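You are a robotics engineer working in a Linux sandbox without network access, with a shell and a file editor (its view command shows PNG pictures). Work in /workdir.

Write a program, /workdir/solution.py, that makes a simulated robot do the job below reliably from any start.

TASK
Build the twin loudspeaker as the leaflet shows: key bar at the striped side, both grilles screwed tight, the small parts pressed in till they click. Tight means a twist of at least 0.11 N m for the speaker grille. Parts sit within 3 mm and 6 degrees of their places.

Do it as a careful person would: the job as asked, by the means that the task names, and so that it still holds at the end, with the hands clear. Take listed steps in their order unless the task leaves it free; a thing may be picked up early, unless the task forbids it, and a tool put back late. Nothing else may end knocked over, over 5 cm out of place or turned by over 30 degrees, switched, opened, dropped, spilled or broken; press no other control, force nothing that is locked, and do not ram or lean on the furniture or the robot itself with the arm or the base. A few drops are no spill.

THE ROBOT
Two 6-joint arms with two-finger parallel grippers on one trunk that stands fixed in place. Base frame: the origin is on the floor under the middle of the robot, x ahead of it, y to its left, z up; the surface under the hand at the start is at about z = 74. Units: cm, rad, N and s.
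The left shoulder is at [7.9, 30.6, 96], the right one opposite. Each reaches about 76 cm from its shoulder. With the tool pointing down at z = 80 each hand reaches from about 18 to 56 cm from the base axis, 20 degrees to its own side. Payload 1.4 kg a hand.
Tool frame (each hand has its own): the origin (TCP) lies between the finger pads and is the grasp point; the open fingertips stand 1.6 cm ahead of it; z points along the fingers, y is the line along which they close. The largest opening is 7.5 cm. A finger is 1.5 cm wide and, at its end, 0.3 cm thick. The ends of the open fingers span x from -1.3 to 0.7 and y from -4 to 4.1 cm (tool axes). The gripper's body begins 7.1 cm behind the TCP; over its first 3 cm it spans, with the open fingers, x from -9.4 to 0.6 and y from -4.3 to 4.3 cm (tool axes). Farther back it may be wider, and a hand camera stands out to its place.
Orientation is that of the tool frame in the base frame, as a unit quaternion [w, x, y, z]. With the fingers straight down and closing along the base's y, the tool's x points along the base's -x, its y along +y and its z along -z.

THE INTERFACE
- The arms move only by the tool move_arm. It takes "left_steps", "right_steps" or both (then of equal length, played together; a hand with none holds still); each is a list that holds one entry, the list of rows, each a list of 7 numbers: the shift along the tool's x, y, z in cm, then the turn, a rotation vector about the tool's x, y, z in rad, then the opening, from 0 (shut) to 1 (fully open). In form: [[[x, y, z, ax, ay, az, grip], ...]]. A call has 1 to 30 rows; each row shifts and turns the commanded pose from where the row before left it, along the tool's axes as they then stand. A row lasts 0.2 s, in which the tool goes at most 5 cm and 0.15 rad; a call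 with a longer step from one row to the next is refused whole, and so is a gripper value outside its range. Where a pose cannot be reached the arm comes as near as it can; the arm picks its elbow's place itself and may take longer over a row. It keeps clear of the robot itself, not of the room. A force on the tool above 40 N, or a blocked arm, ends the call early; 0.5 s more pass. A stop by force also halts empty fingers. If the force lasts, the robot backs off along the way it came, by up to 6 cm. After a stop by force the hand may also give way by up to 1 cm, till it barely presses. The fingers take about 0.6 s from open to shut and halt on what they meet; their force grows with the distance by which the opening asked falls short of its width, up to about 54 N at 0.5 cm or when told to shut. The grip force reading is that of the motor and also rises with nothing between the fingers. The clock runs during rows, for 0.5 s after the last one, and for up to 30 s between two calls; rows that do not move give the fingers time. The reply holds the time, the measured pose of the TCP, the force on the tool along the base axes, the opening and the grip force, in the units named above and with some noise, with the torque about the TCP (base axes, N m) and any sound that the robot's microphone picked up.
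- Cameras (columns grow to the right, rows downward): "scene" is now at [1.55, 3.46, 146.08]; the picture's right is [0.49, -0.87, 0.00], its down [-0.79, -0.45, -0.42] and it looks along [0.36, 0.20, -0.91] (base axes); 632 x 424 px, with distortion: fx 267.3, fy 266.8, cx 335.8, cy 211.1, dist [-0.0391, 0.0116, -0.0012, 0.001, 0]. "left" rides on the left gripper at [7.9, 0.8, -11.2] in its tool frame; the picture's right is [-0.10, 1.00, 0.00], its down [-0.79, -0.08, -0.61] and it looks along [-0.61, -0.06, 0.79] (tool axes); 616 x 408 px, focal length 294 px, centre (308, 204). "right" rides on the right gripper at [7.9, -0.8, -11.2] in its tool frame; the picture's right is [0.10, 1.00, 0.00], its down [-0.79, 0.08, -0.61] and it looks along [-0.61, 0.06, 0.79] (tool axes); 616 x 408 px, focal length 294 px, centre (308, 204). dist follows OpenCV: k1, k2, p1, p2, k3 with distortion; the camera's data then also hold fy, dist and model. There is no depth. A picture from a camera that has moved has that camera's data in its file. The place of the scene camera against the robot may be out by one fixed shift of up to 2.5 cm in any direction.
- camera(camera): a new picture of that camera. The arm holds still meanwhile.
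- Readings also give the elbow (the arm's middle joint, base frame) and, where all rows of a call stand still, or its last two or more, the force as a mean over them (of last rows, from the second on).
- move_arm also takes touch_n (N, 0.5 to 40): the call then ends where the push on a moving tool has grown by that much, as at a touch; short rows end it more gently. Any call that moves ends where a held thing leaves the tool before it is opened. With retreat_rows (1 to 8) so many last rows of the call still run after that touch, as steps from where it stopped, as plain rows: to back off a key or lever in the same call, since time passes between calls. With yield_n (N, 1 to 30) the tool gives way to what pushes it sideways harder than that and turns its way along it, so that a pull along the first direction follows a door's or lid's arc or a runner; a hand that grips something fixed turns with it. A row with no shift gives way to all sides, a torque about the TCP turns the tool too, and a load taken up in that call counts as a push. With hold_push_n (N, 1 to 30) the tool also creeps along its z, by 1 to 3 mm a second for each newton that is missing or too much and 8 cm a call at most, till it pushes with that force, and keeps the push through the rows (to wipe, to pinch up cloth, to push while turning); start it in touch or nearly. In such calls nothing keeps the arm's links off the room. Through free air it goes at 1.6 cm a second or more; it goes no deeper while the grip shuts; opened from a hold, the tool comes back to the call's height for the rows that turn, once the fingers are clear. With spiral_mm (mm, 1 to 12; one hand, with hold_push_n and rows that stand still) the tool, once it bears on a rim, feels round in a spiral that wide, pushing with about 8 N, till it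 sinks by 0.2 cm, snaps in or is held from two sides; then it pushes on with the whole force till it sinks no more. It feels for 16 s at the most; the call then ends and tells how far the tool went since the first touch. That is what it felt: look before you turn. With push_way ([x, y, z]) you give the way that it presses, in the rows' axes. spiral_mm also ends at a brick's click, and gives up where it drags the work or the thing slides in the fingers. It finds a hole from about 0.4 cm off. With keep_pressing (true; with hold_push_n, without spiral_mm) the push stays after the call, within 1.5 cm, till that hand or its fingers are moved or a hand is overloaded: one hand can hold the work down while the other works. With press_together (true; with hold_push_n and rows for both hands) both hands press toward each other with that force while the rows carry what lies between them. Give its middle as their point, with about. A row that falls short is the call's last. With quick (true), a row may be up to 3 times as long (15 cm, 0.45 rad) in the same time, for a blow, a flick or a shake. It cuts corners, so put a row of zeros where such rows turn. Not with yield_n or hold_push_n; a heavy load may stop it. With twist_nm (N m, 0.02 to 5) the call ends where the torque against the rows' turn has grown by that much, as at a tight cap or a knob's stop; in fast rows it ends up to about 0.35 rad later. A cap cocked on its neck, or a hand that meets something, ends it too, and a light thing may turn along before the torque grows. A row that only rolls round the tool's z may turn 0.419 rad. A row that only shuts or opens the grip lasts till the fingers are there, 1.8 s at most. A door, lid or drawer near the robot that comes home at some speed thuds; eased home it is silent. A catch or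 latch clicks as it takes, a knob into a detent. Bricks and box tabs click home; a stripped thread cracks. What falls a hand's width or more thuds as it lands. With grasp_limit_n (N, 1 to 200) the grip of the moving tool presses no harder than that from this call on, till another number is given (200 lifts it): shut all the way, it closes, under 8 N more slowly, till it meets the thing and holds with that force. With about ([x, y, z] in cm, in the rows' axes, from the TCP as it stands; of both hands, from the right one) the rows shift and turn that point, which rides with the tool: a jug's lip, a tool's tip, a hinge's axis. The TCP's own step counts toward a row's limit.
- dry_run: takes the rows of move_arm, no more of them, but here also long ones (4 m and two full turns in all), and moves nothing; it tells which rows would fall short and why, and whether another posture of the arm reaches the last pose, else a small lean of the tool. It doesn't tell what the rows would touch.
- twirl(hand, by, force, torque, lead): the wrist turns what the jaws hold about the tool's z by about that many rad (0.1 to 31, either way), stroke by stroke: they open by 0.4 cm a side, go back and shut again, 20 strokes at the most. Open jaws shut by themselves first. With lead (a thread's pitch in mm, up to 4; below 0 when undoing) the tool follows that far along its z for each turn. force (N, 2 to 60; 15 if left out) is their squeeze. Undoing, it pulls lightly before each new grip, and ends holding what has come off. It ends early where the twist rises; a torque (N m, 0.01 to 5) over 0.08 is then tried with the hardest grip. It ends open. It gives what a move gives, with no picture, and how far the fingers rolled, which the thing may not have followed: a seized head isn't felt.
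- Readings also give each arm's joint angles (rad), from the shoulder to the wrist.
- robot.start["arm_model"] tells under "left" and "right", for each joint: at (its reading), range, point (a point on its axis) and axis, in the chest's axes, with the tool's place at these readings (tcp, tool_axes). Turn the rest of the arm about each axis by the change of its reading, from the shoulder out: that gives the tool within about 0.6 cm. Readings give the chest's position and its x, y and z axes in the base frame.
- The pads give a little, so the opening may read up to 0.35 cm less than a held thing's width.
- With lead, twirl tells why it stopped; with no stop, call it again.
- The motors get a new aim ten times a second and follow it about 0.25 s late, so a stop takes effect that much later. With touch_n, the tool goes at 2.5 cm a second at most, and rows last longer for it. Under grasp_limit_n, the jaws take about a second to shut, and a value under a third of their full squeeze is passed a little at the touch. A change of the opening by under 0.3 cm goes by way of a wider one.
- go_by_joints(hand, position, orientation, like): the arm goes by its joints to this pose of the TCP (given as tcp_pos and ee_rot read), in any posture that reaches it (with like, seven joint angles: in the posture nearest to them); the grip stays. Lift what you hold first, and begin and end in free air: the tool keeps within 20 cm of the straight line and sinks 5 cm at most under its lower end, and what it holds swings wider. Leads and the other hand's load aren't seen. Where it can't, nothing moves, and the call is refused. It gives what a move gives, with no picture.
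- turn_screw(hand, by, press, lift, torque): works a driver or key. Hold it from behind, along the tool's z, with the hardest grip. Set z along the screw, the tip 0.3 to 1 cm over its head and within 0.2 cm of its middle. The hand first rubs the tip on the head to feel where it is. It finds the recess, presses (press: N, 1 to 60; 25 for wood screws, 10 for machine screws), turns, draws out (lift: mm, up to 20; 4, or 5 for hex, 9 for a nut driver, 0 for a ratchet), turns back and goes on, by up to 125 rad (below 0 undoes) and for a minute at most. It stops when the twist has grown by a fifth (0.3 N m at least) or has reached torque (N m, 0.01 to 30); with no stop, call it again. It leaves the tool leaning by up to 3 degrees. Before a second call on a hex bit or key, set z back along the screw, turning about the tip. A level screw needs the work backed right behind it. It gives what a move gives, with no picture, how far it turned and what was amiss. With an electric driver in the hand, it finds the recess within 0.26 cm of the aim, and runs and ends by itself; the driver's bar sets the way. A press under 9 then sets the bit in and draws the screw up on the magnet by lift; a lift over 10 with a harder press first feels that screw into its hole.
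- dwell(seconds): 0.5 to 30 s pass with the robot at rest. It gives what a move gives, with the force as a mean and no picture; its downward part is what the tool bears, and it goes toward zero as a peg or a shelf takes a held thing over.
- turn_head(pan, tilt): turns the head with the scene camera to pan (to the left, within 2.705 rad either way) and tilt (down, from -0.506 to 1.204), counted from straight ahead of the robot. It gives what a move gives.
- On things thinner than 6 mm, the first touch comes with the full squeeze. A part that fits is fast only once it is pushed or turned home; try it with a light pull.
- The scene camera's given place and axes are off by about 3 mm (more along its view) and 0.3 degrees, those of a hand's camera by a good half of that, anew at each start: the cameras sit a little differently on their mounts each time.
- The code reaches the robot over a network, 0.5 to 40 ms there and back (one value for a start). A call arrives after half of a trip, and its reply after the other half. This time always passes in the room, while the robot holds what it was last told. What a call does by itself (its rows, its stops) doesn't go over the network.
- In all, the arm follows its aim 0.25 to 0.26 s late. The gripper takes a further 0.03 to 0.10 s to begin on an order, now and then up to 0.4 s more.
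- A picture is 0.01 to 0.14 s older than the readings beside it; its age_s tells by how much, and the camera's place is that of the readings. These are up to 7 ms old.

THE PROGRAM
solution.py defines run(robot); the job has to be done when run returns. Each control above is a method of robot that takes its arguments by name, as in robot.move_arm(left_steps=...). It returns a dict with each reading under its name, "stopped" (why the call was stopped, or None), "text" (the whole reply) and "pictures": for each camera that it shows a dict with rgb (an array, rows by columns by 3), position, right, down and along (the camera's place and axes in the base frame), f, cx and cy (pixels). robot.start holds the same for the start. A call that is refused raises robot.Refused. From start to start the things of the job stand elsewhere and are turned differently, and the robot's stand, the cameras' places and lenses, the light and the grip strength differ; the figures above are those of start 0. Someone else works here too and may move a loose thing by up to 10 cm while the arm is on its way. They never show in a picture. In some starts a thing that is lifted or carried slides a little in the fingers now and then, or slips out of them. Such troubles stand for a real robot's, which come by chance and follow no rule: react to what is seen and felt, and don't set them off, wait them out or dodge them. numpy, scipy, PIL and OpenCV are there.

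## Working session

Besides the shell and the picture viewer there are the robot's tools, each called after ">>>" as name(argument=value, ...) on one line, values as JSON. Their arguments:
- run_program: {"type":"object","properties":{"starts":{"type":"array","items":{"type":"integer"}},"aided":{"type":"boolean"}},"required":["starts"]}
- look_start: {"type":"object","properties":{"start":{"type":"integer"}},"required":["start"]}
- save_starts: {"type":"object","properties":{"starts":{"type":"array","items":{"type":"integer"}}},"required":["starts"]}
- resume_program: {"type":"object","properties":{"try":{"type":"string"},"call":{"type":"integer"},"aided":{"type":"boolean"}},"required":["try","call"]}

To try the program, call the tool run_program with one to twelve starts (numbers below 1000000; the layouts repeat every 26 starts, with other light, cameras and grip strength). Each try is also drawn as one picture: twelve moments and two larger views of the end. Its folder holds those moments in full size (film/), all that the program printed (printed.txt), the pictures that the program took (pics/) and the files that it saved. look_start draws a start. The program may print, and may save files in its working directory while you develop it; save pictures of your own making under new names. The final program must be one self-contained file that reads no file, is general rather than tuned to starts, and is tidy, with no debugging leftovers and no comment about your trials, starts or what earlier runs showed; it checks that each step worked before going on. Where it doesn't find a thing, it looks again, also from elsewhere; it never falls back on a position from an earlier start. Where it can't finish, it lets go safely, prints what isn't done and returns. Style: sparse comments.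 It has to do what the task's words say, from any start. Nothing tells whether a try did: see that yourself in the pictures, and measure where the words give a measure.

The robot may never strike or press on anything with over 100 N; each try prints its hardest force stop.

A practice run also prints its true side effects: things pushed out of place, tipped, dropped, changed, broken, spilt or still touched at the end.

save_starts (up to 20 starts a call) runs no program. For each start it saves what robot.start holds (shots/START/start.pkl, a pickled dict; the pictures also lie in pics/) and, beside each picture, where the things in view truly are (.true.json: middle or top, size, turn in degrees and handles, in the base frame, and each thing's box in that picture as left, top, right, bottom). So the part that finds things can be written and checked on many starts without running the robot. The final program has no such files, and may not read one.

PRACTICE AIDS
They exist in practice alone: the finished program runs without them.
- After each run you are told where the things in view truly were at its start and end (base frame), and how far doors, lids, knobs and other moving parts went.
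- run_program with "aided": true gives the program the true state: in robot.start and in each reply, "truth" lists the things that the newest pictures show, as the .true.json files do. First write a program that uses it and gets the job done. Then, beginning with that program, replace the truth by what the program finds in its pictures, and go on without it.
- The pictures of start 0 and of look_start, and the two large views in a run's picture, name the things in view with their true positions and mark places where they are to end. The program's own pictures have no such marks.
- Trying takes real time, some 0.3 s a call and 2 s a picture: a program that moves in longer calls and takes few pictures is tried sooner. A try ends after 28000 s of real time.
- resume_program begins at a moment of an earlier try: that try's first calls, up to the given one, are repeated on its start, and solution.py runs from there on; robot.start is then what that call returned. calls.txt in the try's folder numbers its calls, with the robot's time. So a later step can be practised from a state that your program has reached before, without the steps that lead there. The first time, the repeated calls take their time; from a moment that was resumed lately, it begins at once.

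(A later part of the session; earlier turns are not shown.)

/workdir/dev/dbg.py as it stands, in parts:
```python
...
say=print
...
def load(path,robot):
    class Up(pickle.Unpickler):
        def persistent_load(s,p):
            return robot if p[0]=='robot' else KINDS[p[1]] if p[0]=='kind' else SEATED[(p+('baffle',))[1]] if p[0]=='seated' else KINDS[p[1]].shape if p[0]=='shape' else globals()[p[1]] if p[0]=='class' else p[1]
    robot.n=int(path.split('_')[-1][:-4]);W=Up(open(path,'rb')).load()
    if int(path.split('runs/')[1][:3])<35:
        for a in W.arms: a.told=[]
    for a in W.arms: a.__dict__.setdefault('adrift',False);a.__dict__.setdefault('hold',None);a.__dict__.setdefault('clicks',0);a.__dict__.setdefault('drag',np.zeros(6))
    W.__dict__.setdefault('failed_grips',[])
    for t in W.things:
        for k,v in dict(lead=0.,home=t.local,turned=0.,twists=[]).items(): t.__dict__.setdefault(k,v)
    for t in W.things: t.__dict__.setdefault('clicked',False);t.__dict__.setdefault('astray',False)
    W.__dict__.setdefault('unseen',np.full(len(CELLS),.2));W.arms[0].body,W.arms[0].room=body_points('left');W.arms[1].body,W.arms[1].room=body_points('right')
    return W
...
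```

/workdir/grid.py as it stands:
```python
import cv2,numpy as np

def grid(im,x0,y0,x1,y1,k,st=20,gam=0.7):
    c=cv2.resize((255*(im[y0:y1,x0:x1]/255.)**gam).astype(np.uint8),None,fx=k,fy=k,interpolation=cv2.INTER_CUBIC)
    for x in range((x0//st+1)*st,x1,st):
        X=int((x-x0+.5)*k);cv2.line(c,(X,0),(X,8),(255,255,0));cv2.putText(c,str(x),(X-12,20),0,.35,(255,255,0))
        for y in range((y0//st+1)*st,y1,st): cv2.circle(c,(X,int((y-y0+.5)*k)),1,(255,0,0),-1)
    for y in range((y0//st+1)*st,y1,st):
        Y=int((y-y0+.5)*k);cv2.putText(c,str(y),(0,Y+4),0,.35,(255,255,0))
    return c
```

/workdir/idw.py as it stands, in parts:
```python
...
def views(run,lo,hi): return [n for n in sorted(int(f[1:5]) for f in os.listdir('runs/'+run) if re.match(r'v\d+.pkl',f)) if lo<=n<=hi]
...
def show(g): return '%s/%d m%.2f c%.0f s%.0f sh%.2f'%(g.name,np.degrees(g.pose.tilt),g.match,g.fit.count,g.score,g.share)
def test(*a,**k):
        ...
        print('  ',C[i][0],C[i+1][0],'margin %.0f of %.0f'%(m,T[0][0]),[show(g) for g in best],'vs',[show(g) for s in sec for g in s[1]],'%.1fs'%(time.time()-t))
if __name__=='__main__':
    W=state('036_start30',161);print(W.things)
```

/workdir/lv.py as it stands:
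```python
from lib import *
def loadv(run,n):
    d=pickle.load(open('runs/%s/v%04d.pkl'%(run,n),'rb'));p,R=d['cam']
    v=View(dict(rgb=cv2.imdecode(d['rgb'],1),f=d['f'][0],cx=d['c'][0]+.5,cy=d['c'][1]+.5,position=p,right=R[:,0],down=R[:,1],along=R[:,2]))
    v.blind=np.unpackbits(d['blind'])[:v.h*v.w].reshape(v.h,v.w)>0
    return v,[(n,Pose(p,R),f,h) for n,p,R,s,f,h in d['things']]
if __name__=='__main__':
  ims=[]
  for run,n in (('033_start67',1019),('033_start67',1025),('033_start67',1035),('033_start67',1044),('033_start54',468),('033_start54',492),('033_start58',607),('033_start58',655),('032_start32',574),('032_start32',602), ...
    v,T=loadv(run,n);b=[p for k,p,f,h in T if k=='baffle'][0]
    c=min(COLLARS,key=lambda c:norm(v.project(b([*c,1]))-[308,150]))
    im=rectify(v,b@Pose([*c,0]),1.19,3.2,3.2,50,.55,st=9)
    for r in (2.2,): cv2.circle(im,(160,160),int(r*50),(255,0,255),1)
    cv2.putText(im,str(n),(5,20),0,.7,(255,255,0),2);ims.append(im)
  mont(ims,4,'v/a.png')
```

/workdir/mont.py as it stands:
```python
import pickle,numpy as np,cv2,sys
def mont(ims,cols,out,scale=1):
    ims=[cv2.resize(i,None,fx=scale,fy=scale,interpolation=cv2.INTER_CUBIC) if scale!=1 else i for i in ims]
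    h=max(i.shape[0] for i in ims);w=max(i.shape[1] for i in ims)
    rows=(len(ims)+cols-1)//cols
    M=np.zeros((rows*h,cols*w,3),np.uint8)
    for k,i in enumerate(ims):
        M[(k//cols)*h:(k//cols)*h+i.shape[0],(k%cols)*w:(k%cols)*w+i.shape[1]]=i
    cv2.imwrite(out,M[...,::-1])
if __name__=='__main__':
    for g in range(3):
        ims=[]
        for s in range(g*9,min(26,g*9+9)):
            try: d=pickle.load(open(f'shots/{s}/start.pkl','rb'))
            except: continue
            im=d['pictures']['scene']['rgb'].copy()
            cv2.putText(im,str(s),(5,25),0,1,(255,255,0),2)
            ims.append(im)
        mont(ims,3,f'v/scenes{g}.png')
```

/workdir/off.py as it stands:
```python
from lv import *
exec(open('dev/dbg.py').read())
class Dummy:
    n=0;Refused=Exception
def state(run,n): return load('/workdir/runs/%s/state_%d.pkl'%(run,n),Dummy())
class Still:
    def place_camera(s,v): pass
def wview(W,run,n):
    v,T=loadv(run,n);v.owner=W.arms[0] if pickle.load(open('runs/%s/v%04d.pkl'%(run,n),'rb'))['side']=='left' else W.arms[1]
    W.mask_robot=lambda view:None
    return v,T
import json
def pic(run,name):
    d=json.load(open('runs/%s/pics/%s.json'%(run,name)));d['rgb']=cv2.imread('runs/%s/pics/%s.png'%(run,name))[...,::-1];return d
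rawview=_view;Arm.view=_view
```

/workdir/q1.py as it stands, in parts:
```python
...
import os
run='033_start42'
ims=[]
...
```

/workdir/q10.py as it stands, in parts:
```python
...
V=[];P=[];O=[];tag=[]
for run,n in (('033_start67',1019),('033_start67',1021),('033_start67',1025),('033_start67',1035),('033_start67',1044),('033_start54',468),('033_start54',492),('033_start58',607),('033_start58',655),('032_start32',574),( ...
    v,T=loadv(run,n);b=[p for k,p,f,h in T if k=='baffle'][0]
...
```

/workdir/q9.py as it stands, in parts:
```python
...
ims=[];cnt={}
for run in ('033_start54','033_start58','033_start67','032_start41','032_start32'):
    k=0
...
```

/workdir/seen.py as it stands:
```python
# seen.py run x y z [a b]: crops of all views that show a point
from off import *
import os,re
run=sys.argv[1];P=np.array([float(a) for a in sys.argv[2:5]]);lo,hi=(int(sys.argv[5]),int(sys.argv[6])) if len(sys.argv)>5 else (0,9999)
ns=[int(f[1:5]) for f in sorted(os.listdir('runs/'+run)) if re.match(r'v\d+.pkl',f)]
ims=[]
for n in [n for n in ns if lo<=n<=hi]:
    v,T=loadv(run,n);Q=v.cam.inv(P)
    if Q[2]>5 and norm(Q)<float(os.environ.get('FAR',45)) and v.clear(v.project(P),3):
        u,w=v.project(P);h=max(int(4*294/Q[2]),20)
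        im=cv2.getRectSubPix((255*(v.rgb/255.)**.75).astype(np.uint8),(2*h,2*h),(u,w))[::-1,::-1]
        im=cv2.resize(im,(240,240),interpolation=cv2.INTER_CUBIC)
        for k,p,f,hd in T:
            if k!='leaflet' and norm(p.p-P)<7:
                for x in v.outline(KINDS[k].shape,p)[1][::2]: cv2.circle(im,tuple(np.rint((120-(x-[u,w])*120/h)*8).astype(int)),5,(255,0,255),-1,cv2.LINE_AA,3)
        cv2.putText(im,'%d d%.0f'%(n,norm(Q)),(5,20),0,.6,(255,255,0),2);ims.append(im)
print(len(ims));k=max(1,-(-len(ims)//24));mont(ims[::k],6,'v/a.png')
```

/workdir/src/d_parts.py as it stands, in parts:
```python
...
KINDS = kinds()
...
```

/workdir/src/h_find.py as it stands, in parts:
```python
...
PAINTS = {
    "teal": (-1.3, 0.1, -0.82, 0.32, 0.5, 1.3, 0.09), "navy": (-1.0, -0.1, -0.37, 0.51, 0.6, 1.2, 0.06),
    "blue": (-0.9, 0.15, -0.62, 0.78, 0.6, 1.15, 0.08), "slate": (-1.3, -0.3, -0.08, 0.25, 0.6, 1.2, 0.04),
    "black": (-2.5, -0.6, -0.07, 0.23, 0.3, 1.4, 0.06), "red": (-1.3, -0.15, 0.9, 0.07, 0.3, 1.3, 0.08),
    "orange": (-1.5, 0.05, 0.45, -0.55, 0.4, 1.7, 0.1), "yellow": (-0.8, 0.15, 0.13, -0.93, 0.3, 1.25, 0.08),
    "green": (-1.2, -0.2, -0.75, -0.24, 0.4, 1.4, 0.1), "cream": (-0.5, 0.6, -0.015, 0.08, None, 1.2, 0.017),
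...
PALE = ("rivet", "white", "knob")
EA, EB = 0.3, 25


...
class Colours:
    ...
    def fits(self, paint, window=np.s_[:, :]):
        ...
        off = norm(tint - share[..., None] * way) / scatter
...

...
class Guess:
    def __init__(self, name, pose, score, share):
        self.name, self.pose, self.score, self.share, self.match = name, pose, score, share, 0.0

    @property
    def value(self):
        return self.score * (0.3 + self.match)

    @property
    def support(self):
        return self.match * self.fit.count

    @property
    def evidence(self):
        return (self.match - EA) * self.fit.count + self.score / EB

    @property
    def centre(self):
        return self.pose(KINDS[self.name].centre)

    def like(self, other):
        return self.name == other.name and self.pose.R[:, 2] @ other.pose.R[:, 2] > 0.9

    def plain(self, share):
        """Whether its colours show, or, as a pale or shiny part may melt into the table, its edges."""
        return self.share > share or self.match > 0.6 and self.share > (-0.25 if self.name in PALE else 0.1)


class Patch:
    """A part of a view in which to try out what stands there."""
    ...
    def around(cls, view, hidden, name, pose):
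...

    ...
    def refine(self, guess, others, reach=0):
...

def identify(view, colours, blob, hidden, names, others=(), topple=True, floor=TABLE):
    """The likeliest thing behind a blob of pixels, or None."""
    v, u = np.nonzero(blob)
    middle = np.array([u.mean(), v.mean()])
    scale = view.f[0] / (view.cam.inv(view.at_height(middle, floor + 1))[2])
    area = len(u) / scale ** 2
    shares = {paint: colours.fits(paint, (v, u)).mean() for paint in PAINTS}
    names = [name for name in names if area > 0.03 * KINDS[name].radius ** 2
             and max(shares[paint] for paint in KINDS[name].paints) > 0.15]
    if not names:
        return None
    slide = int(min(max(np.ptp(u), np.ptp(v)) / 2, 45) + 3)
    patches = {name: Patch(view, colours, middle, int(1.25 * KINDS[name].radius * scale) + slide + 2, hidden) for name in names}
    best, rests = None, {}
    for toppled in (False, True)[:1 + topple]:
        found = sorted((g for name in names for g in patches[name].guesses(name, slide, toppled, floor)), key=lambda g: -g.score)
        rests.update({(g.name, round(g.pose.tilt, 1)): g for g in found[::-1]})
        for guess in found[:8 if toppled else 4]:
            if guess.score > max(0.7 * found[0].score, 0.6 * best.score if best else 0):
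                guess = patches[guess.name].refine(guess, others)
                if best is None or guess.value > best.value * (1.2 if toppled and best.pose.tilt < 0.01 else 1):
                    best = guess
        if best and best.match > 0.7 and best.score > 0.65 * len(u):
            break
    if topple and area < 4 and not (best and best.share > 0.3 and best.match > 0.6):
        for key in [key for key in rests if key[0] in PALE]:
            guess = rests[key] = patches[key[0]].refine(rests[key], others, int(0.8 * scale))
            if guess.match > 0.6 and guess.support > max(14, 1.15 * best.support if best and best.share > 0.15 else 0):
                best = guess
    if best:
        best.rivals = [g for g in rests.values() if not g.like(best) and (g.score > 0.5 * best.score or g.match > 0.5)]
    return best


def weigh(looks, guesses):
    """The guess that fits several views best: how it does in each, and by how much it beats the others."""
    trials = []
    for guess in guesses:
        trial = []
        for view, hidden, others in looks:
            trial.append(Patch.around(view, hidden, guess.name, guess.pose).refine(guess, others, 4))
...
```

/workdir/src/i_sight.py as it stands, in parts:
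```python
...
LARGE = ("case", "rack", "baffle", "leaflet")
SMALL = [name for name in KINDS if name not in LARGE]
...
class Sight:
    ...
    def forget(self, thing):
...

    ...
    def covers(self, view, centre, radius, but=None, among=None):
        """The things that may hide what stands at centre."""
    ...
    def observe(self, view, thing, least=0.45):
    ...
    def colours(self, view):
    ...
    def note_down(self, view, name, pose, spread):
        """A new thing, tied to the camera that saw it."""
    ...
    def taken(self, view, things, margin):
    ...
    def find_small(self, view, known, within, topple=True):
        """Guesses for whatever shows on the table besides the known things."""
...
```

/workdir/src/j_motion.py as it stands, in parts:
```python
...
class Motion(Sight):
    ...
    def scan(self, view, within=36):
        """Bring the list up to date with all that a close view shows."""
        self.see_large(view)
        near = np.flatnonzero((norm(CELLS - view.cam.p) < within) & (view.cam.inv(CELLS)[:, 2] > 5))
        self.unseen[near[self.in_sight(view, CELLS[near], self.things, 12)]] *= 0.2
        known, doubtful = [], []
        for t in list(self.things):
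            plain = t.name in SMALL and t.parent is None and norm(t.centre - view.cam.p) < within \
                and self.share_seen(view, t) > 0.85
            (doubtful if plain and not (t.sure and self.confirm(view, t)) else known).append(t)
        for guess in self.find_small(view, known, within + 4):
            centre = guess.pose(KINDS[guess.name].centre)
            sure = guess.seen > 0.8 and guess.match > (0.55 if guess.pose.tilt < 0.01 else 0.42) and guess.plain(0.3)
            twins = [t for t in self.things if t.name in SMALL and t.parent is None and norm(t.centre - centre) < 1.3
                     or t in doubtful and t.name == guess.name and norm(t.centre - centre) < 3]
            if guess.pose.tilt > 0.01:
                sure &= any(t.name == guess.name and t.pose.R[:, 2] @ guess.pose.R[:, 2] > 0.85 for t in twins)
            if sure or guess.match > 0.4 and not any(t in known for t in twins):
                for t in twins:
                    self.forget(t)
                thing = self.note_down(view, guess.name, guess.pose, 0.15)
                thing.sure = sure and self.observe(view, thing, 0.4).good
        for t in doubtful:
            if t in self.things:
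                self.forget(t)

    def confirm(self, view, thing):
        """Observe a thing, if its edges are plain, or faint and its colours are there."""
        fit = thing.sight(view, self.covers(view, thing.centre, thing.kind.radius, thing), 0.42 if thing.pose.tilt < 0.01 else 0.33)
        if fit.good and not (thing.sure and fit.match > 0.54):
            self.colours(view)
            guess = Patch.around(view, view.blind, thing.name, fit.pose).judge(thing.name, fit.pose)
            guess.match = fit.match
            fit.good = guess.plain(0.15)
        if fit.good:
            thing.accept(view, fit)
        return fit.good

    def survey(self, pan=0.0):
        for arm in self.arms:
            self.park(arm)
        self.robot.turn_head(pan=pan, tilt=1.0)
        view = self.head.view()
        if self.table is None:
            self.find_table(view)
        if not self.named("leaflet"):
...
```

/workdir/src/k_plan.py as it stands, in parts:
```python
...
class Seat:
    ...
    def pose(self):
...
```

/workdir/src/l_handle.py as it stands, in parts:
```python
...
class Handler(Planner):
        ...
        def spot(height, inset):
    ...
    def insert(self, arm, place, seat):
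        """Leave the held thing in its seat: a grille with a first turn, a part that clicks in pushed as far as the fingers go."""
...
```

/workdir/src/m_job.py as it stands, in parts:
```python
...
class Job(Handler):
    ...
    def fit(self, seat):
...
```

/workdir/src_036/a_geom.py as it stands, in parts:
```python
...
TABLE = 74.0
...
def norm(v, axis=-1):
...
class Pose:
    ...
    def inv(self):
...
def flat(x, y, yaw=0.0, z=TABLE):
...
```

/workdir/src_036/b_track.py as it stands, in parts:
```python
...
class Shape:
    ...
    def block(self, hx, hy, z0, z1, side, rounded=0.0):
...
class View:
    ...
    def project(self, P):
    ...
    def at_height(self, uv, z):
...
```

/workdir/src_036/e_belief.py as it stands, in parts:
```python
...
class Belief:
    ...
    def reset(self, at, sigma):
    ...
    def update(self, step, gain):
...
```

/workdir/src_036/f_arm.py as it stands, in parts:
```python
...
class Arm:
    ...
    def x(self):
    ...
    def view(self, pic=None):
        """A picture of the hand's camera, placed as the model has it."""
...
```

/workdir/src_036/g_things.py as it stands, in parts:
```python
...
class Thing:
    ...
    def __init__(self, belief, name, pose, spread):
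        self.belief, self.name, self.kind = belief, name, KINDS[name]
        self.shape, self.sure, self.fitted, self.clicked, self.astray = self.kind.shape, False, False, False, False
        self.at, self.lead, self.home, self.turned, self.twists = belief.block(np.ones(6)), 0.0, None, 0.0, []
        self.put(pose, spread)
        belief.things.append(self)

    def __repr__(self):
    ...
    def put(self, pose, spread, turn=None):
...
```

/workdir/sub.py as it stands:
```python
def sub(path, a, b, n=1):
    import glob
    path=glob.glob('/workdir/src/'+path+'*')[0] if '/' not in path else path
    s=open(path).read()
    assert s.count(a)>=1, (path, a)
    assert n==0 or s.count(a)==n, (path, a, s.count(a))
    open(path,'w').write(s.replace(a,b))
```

```bash
cd /workdir && cat > q14.py <<'E'
from idw import *
test('036_start30',161,(70.7,-18.4,75))
test('036_start30',161,(44.9,-12.9,74.8),hi=1200,most=8)
test('036_start35',71,(36.8,-17.2,74.5))
test('036_start35',71,(46.6,-11.2,74.7),hi=254)
test('036_start35',71,(46.5,-11.5,74.7),lo=254,hi=408)
test('036_start27',108,(66.9,-37.6,75))
E
timeout 550 python q14.py | cut -c1-230
```

```text
== ('036_start30', 161, (70.7, -18.4, 75))
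65 d26 el29 ['tweeter/0 m0.77 c46 s136 sh0.18 r13']
67 d24 el29 ['tweeter/0 m0.74 c51 s195 sh0.21 r10']
69 d24 el29 ['tweeter/0 m0.76 c50 s194 sh0.21 r10']
71 d24 el29 ['tweeter/0 m0.77 c51 s172 sh0.18 r9']
78 d26 el29 ['tweeter/0 m0.77 c46 s144 sh0.19 r12']
80 d24 el29 ['tweeter/0 m0.76 c50 s166 sh0.18 r11']
   65 67 margin 25 of 57 ['tweeter/0 m0.77 c46 s135 sh0.18', 'tweeter/0 m0.74 c51 s195 sh0.21'] vs ['rivet/86 m0.59 c48 s62 sh0.30', 'rivet/86 m0.56 c50 s72 sh0.31'] 1.2s
   67 69 margin 34 of 61 ['tweeter/0 m0.74 c51 s195 sh0.21', 'tweeter/0 m0.76 c50 s193 sh0.21'] vs ['knob/101 m0.54 c40 s105 sh0.16', 'knob/100 m0.52 c39 s108 sh0.16'] 1.2s
   69 71 margin 35 of 62 ['tweeter/0 m0.76 c50 s191 sh0.21', 'tweeter/0 m0.77 c51 s172 sh0.18'] vs ['knob/0 m0.58 c48 s12 sh0.02', 'knob/0 m0.56 c49 s16 sh0.02'] 0.9s
   71 78 margin 30 of 58 ['tweeter/0 m0.77 c51 s172 sh0.18', 'tweeter/0 m0.76 c46 s142 sh0.19'] vs ['knob/0 m0.56 c49 s16 sh0.02', 'knob/0 m0.62 c44 s9 sh0.02'] 1.0s
   78 80 margin 29 of 57 ['tweeter/0 m0.76 c46 s142 sh0.19', 'tweeter/0 m0.77 c50 s170 sh0.19'] vs ['knob/51 m0.62 c32 s90 sh0.16', 'knob/51 m0.59 c35 s91 sh0.13'] 1.3s
== ('036_start30', 161, (44.9, -12.9, 74.8))
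12 d28 el60 ['yellow/0 m0.81 c38 s201 sh0.70 r6']
59 d28 el54 ['yellow/0 m0.79 c36 s167 sh0.75 r3']
73 d36 el40 ['yellow/0 m0.60 c29 s110 sh0.70 r11']
185 d29 el34 ['knob/31 m0.79 c43 s-89 sh-0.19 r10']
188 d27 el29 ['yellow/0 m0.48 c50 s223 sh0.62 r6']
193 d32 el28 ['yellow/0 m0.49 c52 s201 sh0.53 r3']
200 d32 el29 ['yellow/0 m0.53 c51 s197 sh0.55 r3']
215 d36 el26 []
   12 59 margin 0 of 52 ['yellow/179 m0.81 c44 s141 sh0.52', 'yellow/179 m0.83 c37 s125 sh0.58'] vs ['yellow/0 m0.82 c38 s201 sh0.70', 'yellow/0 m0.79 c36 s167 sh0.75'] 0.6s
   59 73 margin 4 of 42 ['yellow/179 m0.83 c37 s122 sh0.58', 'yellow/179 m0.79 c28 s89 sh0.58'] vs ['yellow/0 m0.79 c36 s167 sh0.75', 'yellow/0 m0.60 c30 s110 sh0.70'] 0.8s
   73 185 margin 12 of 46 ['yellow/179 m0.79 c28 s89 sh0.58', 'yellow/179 m0.88 c39 s153 sh0.56'] vs ['yellow/90 m0.61 c28 s114 sh0.74', 'yellow/103 m0.63 c41 s189 sh0.69'] 1.3s
   185 188 margin 20 of 60 ['yellow/179 m0.89 c39 s152 sh0.56', 'yellow/179 m0.87 c42 s184 sh0.57'] vs ['white/179 m0.86 c39 s-56 sh-0.21', 'white/179 m0.86 c42 s-69 sh-0.21'] 1.0s
   188 193 margin 19 of 65 ['yellow/179 m0.87 c42 s184 sh0.57', 'yellow/179 m0.89 c45 s173 sh0.49'] vs ['yellow/65 m0.39 c43 s248 sh0.73', 'yellow/62 m0.75 c52 s205 sh0.66'] 0.6s
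   193 200 margin 27 of 65 ['yellow/179 m0.87 c45 s173 sh0.49', 'yellow/179 m0.89 c44 s163 sh0.48'] vs ['yellow/0 m0.50 c52 s202 sh0.53', 'yellow/0 m0.53 c51 s197 sh0.55'] 0.3s
   200 215 margin 30 of 58 ['yellow/179 m0.89 c44 s159 sh0.47', 'yellow/179 m0.88 c35 s140 sh0.61'] vs ['yellow/67 m0.43 c46 s214 sh0.61', 'yellow/65 m0.46 c37 s185 sh0.81'] 0.2s
== ('036_start35', 71, (36.8, -17.2, 74.5))
57 d29 el49 []
59 d35 el40 []
65 d21 el49 []
== ('036_start35', 71, (46.6, -11.2, 74.7))
12 d30 el57 ['radio/40 m0.88 c90 s302 sh0.50 r1']
61 d28 el54 ['radio/40 m0.88 c119 s517 sh0.55 r1']
63 d27 el57 ['radio/38 m0.80 c126 s244 sh0.58 r1']
65 d19 el59 ['radio/38 m0.85 c114 s758 sh0.62 r2']
239 d17 el41 ['radio/37 m0.69 c130 s506 sh0.56 r4']
252 d16 el34 ['radio/107 m0.37 c117 s516 sh0.48 r13']
   12 61 margin 94 of 154 ['radio/40 m0.89 c90 s297 sh0.50', 'radio/40 m0.88 c119 s512 sh0.55'] vs ['radio/0 m0.53 c87 s238 sh0.39', 'radio/0 m0.41 c116 s437 sh0.42'] 0.2s
   61 63 margin 93 of 163 ['radio/40 m0.88 c119 s516 sh0.55', 'radio/38 m0.81 c125 s242 sh0.58'] vs ['radio/0 m0.41 c116 s437 sh0.42', 'radio/0 m0.60 c100 s228 sh0.51'] 0.2s
   63 65 margin 95 of 166 ['radio/38 m0.80 c126 s242 sh0.58', 'radio/38 m0.85 c114 s757 sh0.62'] vs ['radio/0 m0.60 c100 s227 sh0.51', 'radio/0 m0.39 c119 s522 sh0.42'] 0.3s
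   65 239 margin 135 of 164 ['radio/38 m0.85 c114 s757 sh0.62', 'radio/37 m0.69 c130 s501 sh0.55'] vs ['radio/0 m0.39 c119 s522 sh0.42', 'radio/0 m0.24 c112 s108 sh0.14'] 0.4s
   239 252 margin 25 of 56 ['radio/37 m0.69 c130 s496 sh0.55', 'radio/37 m0.13 c122 s132 sh0.17'] vs ['knob/48 m0.65 c36 s127 sh0.36', 'knob/44 m0.64 c56 s-142 sh-0.26'] 0.9s
== ('036_start35', 71, (46.5, -11.5, 74.7))
265 d27 el55 ['radio/179 m0.59 c33 s62 sh0.34 r17']
267 d25 el60 ['rivet/67 m0.64 c38 s-1 sh-0.01 r18', 'white/65 m0.61 c42 s-5 sh-0.05 r21']
269 d19 el56 ['radio/105 m0.53 c48 s452 sh0.51 r3']
271 d19 el58 ['radio/106 m0.46 c48 s134 sh0.15 r4']
273 d18 el31 []
283 d34 el32 ['red/82 m0.42 c38 s19 sh0.15 r18']
   265 267 margin 5 of 30 ['rivet/65 m0.63 c35 s11 sh0.14', 'rivet/60 m0.73 c42 s3 sh0.03'] vs ['radio/179 m0.58 c33 s64 sh0.36', 'radio/179 m0.57 c38 s83 sh0.31'] 3.5s
   267 269 margin 12 of 42 ['radio/109 m0.48 c53 s59 sh0.18', 'radio/107 m0.55 c49 s440 sh0.48'] vs ['white/59 m0.74 c41 s-37 sh-0.17', 'white/68 m0.63 c52 s-99 sh-0.25'] 2.8s
   269 271 margin 26 of 44 ['radio/107 m0.55 c49 s440 sh0.48', 'radio/105 m0.48 c48 s143 sh0.16'] vs ['rivet/68 m0.52 c42 s16 sh0.10', 'rivet/67 m0.56 c43 s-75 sh-0.21'] 0.5s
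   271 273 margin 41 of 60 ['radio/106 m0.47 c48 s137 sh0.15', 'radio/107 m0.72 c116 s-62 sh-0.16'] vs ['rivet/67 m0.56 c43 s-75 sh-0.21', 'rivet/63 m0.48 c60 s10 sh0.08'] 0.3s
   273 283 margin 5 of 29 ['knob/29 m0.63 c41 s-2 sh-0.02', 'knob/34 m0.68 c40 s-4 sh-0.05'] vs ['rivet/70 m0.52 c57 s-4 sh-0.03', 'rivet/72 m0.59 c41 s4 sh0.07'] 1.2s
== ('036_start27', 108, (66.9, -37.6, 75))
54 d32 el34 ['knob/89 m0.78 c35 s336 sh0.67 r4']
58 d25 el32 ['knob/89 m0.77 c38 s446 sh0.68 r3']
62 d26 el29 ['knob/89 m0.73 c44 s387 sh0.66 r5']
64 d19 el29 ['knob/90 m0.77 c52 s683 sh0.63 r1']
66 d24 el29 ['knob/88 m0.69 c37 s511 sh0.72 r6']
68 d24 el43 ['knob/98 m0.54 c45 s496 sh0.73 r5']
   54 58 margin 16 of 66 ['knob/89 m0.79 c35 s337 sh0.66', 'knob/89 m0.77 c38 s444 sh0.68'] vs ['knob/44 m0.54 c43 s314 sh0.66', 'knob/36 m0.53 c47 s409 sh0.62'] 0.5s
   58 62 margin 25 of 70 ['knob/89 m0.77 c38 s444 sh0.68', 'knob/89 m0.74 c44 s387 sh0.66'] vs ['knob/43 m0.45 c44 s369 sh0.53', 'knob/43 m0.51 c49 s334 sh0.54'] 0.7s
   62 64 margin 23 of 87 ['knob/89 m0.74 c44 s387 sh0.66', 'knob/90 m0.77 c52 s682 sh0.63'] vs ['knob/43 m0.49 c49 s332 sh0.54', 'knob/45 m0.56 c62 s616 sh0.57'] 0.5s
   64 66 margin 22 of 91 ['knob/90 m0.77 c52 s684 sh0.63', 'knob/90 m0.72 c48 s461 sh0.66'] vs ['knob/88 m0.72 c47 s346 sh0.32', 'knob/88 m0.68 c38 s510 sh0.72'] 0.6s
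   66 68 margin 1 of 68 ['knob/91 m0.71 c48 s461 sh0.67', 'knob/98 m0.54 c45 s489 sh0.72'] vs ['knob/88 m0.68 c38 s510 sh0.72', 'knob/88 m0.74 c41 s371 sh0.51'] 1.0s
```

```bash
cd /workdir && FAR=45 python seen.py 036_start35 36.8 -17.2 74.5 0 260; grep -n "grille" runs/036_start35/printed.txt | cut -c1-200 | head
```

```text
9
2:[leaflet at 83.0, 19.4, case at 57.2, 14.6, rack at 51.7, -8.5, baffle at 42.9, 32.6, battery at 68.9, 47.3, pad at 65.8, 57.5, pad at 30.2, 54.8, amplifier at 47.8, 51.8, red at 63.8, 29.1, driver 
3:{} [(grille at 36.8, -17.2, 171), (radio at 46.6, -11.2, 39)]
```

View /workdir/v/a.png

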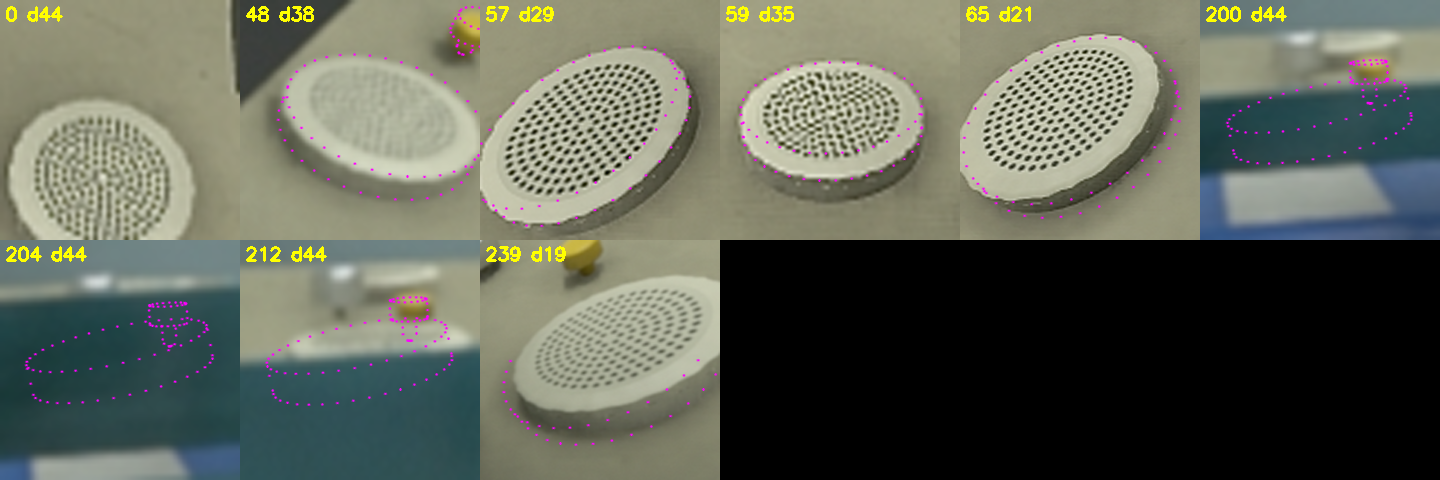

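```bash
cd /workdir && cat > q15.py <<'E'
from idw import *
import lib
W=state('036_start35',71);P=np.array([36.8,-17.2,74.5])
known=[t for t in W.things if t.name in LARGE or norm(t.centre-P)>2.5]
_i=identify
def ident(view,colours,blob,*a,**k):
    g=_i(view,colours,blob,*a,**k)
    if g and norm(g.centre-P)<4: print('   blob',blob.sum(),show(g),'seen %.2f'%g.seen)
    return g
Job.find_small.__globals__['identify']=ident
ims=[]
for n in (57,59,65,239):
    v,T=wview(W,'036_start35',n);print(n);W.find_small(v,known,40)
    c=W.colours(v);u,w=v.project(P).astype(int);s=np.s_[max(w-70,0):w+70,max(u-70,0):u+70]
    g=Patch.around(v,v.blind,'grille',flat(36.8,-17.2)).refine(Guess('grille',flat(36.8,-17.2),0,0),[],12);print('  direct',show(g),g.pose.p)
    for im in (v.rgb[s],np.dstack([c.fore[s]*255]*3),np.dstack([c.fits('cream')[s]*255]*3),np.clip(128+c.D[s]*[150,1200,1200],0,255)): ims.append(cv2.resize(im.astype(np.uint8),(240,240)))
mont(ims,8,'v/a.png')
E
python q15.py
```

```text
57
   blob 3661 grille/87 m0.35 c73 s2435 sh0.44 seen 1.00
  direct grille/0 m0.90 c91 s2269 sh0.44 [ 36.34 -17.25  73.92]
59
   blob 997 grille/103 m0.49 c61 s662 sh0.37 seen 1.00
  direct grille/0 m0.93 c57 s635 sh0.40 [ 36.37 -17.25  73.96]
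65
   blob 6187 grille/89 m0.32 c95 s3945 sh0.38 seen 1.00
   blob 85 white/179 m0.65 c66 s-0 sh-0.00 seen 0.00
  direct grille/0 m0.86 c95 s3671 sh0.44 [ 36.3  -17.21  73.93]
239
   blob 3510 grille/103 m0.68 c36 s2812 sh0.74 seen 0.21
   blob 347 knob/179 m0.66 c29 s28 sh0.05 seen 0.24
  direct grille/0 m0.70 c49 s2466 sh0.42 [ 36.36 -17.29  73.94]
```

View /workdir/v/a.png

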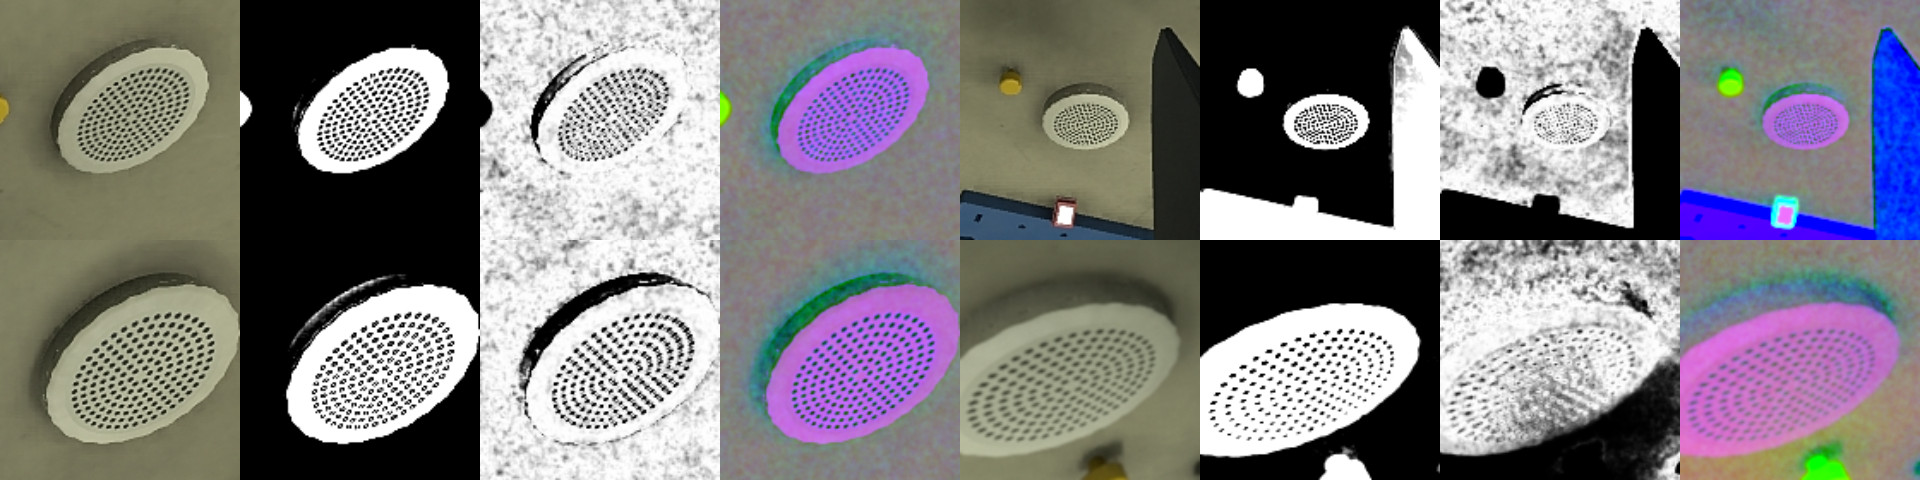

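```bash
cd /workdir && cat > e4.py <<'E'
from sub import sub
import re
s=open('src/h_find.py').read()
i=s.index('def identify(')
s=s[:i]+'''def identify(view, colours, blob, hidden, names, others=(), topple=True, floor=TABLE):
    """The likeliest thing behind a blob of pixels, with its rivals, or None."""
    v, u = np.nonzero(blob)
    middle = np.array([u.mean(), v.mean()])
    scale = view.f[0] / (view.cam.inv(view.at_height(middle, floor + 1))[2])
    area = len(u) / scale ** 2
    shares = {paint: colours.fits(paint, (v, u)).mean() for paint in PAINTS}
    names = [name for name in names if area > 0.03 * KINDS[name].radius ** 2
             and max(shares[paint] for paint in KINDS[name].paints) > 0.15]
    if not names:
        return None
    slide = int(min(max(np.ptp(u), np.ptp(v)) / 2, 45) + 3)
    patches = {name: Patch(view, colours, middle, int(1.25 * KINDS[name].radius * scale) + slide + 2, hidden) for name in names}
    best, rests = None, {}
    for toppled in (False, True)[:1 + topple]:
        if best and best.match > 0.7 and best.score > 0.65 * len(u) and KINDS[best.name].size > 4:
            break
        found = sorted((g for name in names for g in patches[name].guesses(name, slide, toppled, floor)), key=lambda g: -g.score)
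        rests.update({(g.name, round(g.pose.tilt, 1)): g for g in found[::-1]})
        for rough in found[:8 if toppled else 4]:
            for reach in (0, int(0.6 * scale))[:1 + (topple and not toppled)]:
                if rough.score > max(0.7 * found[0].score, 0.6 * best.score if best else 0) and not (reach and best.match > 0.7):
                    guess = patches[rough.name].refine(rough, others, reach)
                    if best is None or guess.value > best.value * (1.2 if toppled and best.pose.tilt < 0.01 else 1):
                        best = guess
    if topple and area < 4 and not (best and best.share > 0.3 and best.match > 0.6):
        for key in [key for key in rests if key[0] in PALE]:
            guess = rests[key] = patches[key[0]].refine(rests[key], others, int(0.8 * scale))
            if guess.match > 0.6 and guess.support > max(14, 1.15 * best.support if best and best.share > 0.15 else 0):
                best = guess
    if best:
        best.rivals = [g for g in rests.values() if not g.like(best) and (g.score > 0.5 * best.score or g.match > 0.5)]
    return best


def weigh(looks, guesses):
    """Try guesses on several views. Tells how each does in each view, the best first."""
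    trials = [[Patch.around(view, hidden, guess.name, guess.pose).refine(guess, others, 4) for view, hidden, others in looks]
              for guess in guesses]
    return sorted(trials, key=lambda trial: -evidence(trial))


def evidence(trial):
    return sum((g.match - 0.3) * g.fit.count + g.score / 25 for g in trial)
'''
s=s.replace('''    @property
    def evidence(self):
        return (self.match - EA) * self.fit.count + self.score / EB

''','').replace('EA, EB = 0.3, 25\n','')
open('src/h_find.py','w').write(s)
s=open('src/j_motion.py').read()
i=s.index('        for guess in self.find_small(view, known, within + 4):');j=s.index('    def confirm(')
s=s[:i]+'''        for guess in self.find_small(view, known, within + 4):
            twins = [t for t in self.things if t.name in SMALL and t.parent is None and norm(t.centre - guess.centre) < 1.3
                     or t in doubtful and t.name == guess.name and norm(t.centre - guess.centre) < 3]
            if not any(t not in doubtful for t in twins):
                self.rethink(view, known, twins, [guess] + guess.rivals)
        for t in doubtful:
            if t in self.things:
                self.rethink(view, known, [t], [])

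    def rethink(self, view, known, twins, guesses):
        """Put in place of doubtful things what best explains this view and the last ones of their spot."""
        guesses = guesses + [g for t in twins for g in t.guesses]
        for t in twins:
            self.forget(t)
        if not guesses:
            return
        look = view, view.blind | self.taken(view, known, 2), self.covers(view, guesses[0].centre, 3, among=known)
        looks = [look for t in twins for look in t.looks][-2:] + [look]
        trials = weigh(looks, guesses)
        trial, best = trials[0], trials[0][-1]
        rivals = [t for t in trials if not t[-1].like(best)]
        margin = evidence(trial) - max([0] + [evidence(t) for t in rivals])
        match = sum(g.support for g in trial) / max(sum(g.fit.count for g in trial), 1)
        say("  rethink", best.name, best.centre[:2], "%.0f" % np.degrees(best.pose.tilt), len(looks), "m%.2f margin %.0f of %.0f" % (match, margin, evidence(trial)), ["%.2f/%.2f" % (g.match, g.share) for g in trial], [(t[-1].name, round(np.degrees(t[-1].pose.tilt))) for t in rivals[:1]])
        if match > 0.4 and best.match > 0.3 and any(g.plain(0.15) for g in trial):
            thing = self.note_down(view, best.name, best.pose, 0.15)
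            if len(looks) == 1:
                sure = best.seen > 0.8 and match > 0.6 and best.plain(0.3) and best.pose.tilt < 0.01 and margin > 7
            else:
                sure = match > 0.47 and any(g.plain(0.3) for g in trial) and margin > (9 if len(looks) == 2 else 4)
            thing.sure = sure and self.observe(view, thing, 0.35).good
            if not thing.sure:
                thing.looks, thing.guesses = looks, [max(t, key=lambda g: g.match) for t in [trial] + rivals[:5]]

'''+s[j:]
open('src/j_motion.py','w').write(s)
sub('g_','''        self.put(pose, spread)
        belief.things.append(self)
''','''        self.looks, self.guesses = [], []
        self.put(pose, spread)
        belief.things.append(self)
''')
sub('dev/dbg.py',"dict(lead=0.,home=t.local,turned=0.,twists=[])","dict(lead=0.,home=t.local,turned=0.,twists=[],looks=[],guesses=[])")
E
python e4.py && cat > bench.py <<'E'
# replay scan over recorded inspection views
from idw import *
RUNS={'032_start32':65,'032_start41':62,'033_start54':74,'033_start58':66,'033_start67':61,'036_start27':108,'036_start30':161,'036_start35':71,'036_start39':89,'033_start42':123}
def replay(run,st,lo=0,hi=None,verbose=0):
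    W=state(run,st);ref=[(t.name,t.centre,t.pose.tilt) for t in W.things if t.name in SMALL]
    for t in [t for t in W.things if t.name in SMALL]: W.forget(t)
    for t in W.things: W.belief.reset(t.at,[1e-3]*6)
    at=W.belief.block([.1]*3+[.002]*3);W.see_large=lambda v:None
    Job.scan.__globals__['say']=print if verbose else lambda *a,**k:None
    W.dbg=[];t0=time.time();k=0
    for n in views(run,lo,hi or st):
        v,T=wview(W,run,n)
        if n<40 or pickle.load(open('runs/%s/v%04d.pkl'%(run,n),'rb'))['side']=='head': continue
        W.belief.reset(at,[.1]*3+[.002]*3);W.belief.x[at]=0;v.owner=Still();v.errors=at,np.eye(6)
        if verbose: print(n)
        W.scan(v);k+=1
    out=[]
    mine=[t for t in W.things if t.name in SMALL]
    for name,c,tilt in ref:
        m=[t for t in mine if norm(t.centre-c)<1.5]
        if not m: out.append('MISSING %s %s'%(name,c[:2]))
        for t in m:
            mine.remove(t)
            if t.name!=name or abs(t.pose.tilt-tilt)>.3: out.append('DIFF %s/%d->%s/%d%s'%(name,np.degrees(tilt),t.name,np.degrees(t.pose.tilt),'' if t.sure else '?'))
            elif not t.sure: out.append(name+'?')
    print(run,k,'views %.0fs'%(time.time()-t0),out,'EXTRA',[(t,round(np.degrees(t.pose.tilt)),t.sure) for t in mine],flush=True)
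if __name__=='__main__':
    for r in sys.argv[2:] or RUNS: replay(r,RUNS[r],verbose=int(sys.argv[1]))
E
python bench.py 1 033_start54 | cut -c1-190
```

```text
40
  rethink pad [47.49 33.73] 0 1 m0.84 margin 123 of 123 ['0.84/0.89'] []
  rethink pad [33.77 50.43] 0 1 m0.88 margin 119 of 119 ['0.88/0.87'] []
  rethink rivet [48.35 28.01] 91 1 m0.67 margin 3 of 8 ['0.67/-0.06'] [('white', 64)]
42
  rethink amplifier [40.26 12.14] 0 1 m0.62 margin 202 of 202 ['0.62/0.54'] []
  rethink battery [48.62 25.41] 0 1 m0.86 margin 41 of 164 ['0.86/0.66'] [('battery', 180)]
  rethink rivet [55.99 20.37] 0 1 m0.67 margin 6 of 17 ['0.67/0.54'] [('rivet', 75)]
  rethink rivet [48.05 27.69] 91 2 m0.42 margin 5 of 7 ['0.67/-0.06', '0.30/-0.05'] [('white', 61)]
44
46
  rethink rivet [55.96 20.34] 0 2 m0.71 margin 27 of 53 ['0.67/0.54', '0.72/0.35'] [('rivet', 73)]
  rethink tweeter [48.01 25.68] 70 1 m0.36 margin 0 of 2 ['0.36/0.00'] [('white', 64)]
  rethink tweeter [68.33 16.3 ] 156 1 m0.69 margin 21 of 30 ['0.69/0.42'] [('amplifier', 180)]
48
50
  rethink tweeter [68.24 16.06] 151 2 m0.69 margin 36 of 50 ['0.68/0.27', '0.69/-0.11'] [('amplifier', 180)]
52
  rethink driver [40.19 -0.61] 0 1 m0.73 margin 63 of 63 ['0.73/0.71'] []
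  rethink rivet [33.32  9.99] 0 1 m0.62 margin 3 of 20 ['0.62/0.68'] [('rivet', 89)]
54
  rethink red [42.97 -9.89] 0 1 m0.70 margin 14 of 44 ['0.70/0.60'] [('red', 67)]
  rethink knob [62.08 -6.24] 0 1 m0.72 margin 9 of 23 ['0.72/0.43'] [('knob', 180)]
  rethink grille [ 40.32 -26.16] 0 1 m0.76 margin 32 of 54 ['0.76/0.35'] [('pad', 0)]
  rethink rivet [ 43.37 -18.27] 0 1 m0.74 margin 12 of 25 ['0.74/0.23'] [('tweeter', 165)]
56
  rethink yellow [35.15 -8.49] 0 1 m0.84 margin 5 of 32 ['0.84/0.97'] [('yellow', 63)]
  rethink rivet [ 39.23 -15.23] 0 1 m0.67 margin 8 of 18 ['0.67/0.59'] [('rivet', 73)]
60
  rethink knob [61.99 -6.49] 0 2 m0.75 margin 33 of 62 ['0.73/0.43', '0.76/0.29'] [('knob', 81)]
62
  rethink grille [ 44.74 -51.58] 0 1 m0.88 margin 44 of 118 ['0.88/0.46'] [('grille', 97)]
  rethink radio [ 45.33 -33.94] 0 1 m0.77 margin 47 of 102 ['0.77/0.61'] [('radio', 27)]
  rethink tweeter [ 61.18 -32.53] 0 1 m0.62 margin 9 of 25 ['0.62/0.34'] [('knob', 51)]
  rethink white [ 61.25 -38.53] 0 1 m0.79 margin 8 of 24 ['0.79/0.84'] [('white', 62)]
64
  rethink tube [ 64.37 -43.91] 0 1 m0.68 margin 15 of 57 ['0.68/0.75'] [('tube', 82)]
66
  rethink driver [ 32.54 -38.14] 0 1 m0.83 margin 116 of 116 ['0.83/0.84'] []
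68
70
  rethink driver [69.75 10.24] 69 1 m0.41 margin 2 of 4 ['0.41/0.52'] [('pad', 90)]
72
74
033_start54 17 views 82s ['rivet?', 'yellow?'] EXTRA [(tweeter at 68.2, 16.0, 151, np.True_), (driver at 69.8, 10.2, 69, np.False_)]
```

```bash
cd /workdir && FAR=45 python seen.py 033_start54 68.3 16.2 75 0 74; python - <<'E'
import sys;sys.path.insert(0,'/workdir')
from off import *
print(state('033_start54',74).things[:4])
E
```

```text
13
[leaflet at 80.3, 11.6, case at 52.0, 5.7, rack at 53.4, -19.4, baffle at 34.5, 30.0]
```

View /workdir/v/a.png

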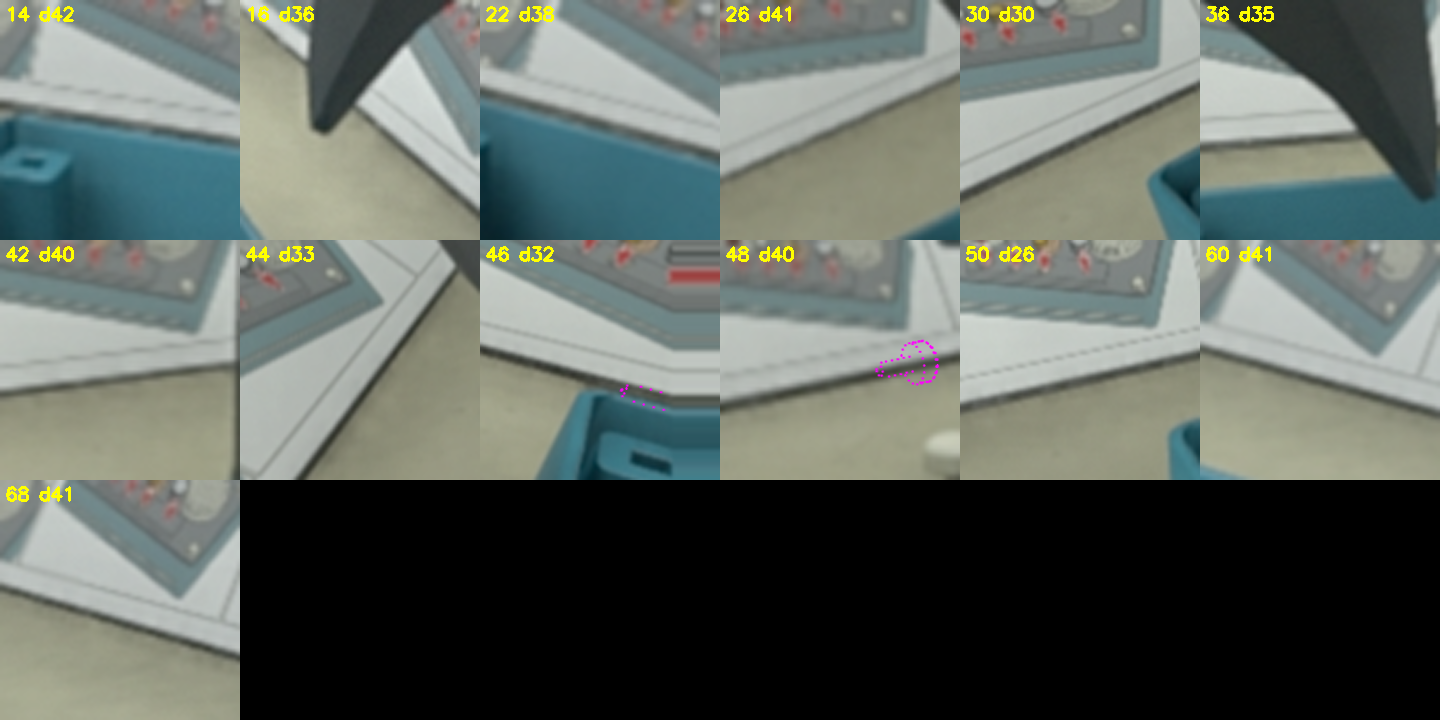

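```bash
cd /workdir && cat > e5.py <<'E'
from sub import sub
sub('d_','for x, z in ((0, 0), (15, 24.5), (18, 0))','for x, z in ((-1, 0), (15, 24.5), (18, 0))')
sub('h_','''        if best and best.match > 0.7 and best.score > 0.65 * len(u) and KINDS[best.name].size > 4:
            break
''','''        if best and best.match > 0.7 and best.score > 0.65 * len(u):
            names = [best.name]
''')
sub('j_','''                sure = match > 0.47 and any(g.plain(0.3) for g in trial) and margin > (9 if len(looks) == 2 else 4)
''','''                sure = match > 0.47 and any(g.plain(0.3) and g.seen > 0.6 for g in trial) and margin > (9 if len(looks) == 2 else 4)
''')
E
python e5.py; (python bench.py 1 032_start32 032_start41 033_start58 033_start67 036_start30 > b1.txt 2>&1 &) ; timeout 570 python bench.py 1 033_start54 036_start27 036_start35 036_start39 033_start42 > b2.txt 2>&1; grep -h "views\|Error" b1.txt b2.txt | cut -c1-400
```

```text
032_start32 11 views 22s ['rivet?', 'knob?', 'red?'] EXTRA []
032_start41 10 views 36s ['DIFF knob/0->knob/73?', 'rivet?', 'DIFF grille/171->grille/0', 'rivet?'] EXTRA []
033_start58 12 views 33s ['red?', 'yellow?'] EXTRA []
033_start67 10 views 24s ['rivet?', 'rivet?'] EXTRA []
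033_start54 17 views 55s ['rivet?', 'yellow?'] EXTRA []
036_start27 27 views 34s [] EXTRA []
036_start35 15 views 39s ['pad?', 'red?', 'rivet?', 'knob?', 'DIFF grille/170->grille/0', 'rivet?'] EXTRA []
036_start39 18 views 89s ['rivet?'] EXTRA []
033_start42 33 views 33s ['yellow?', 'white?'] EXTRA []
```

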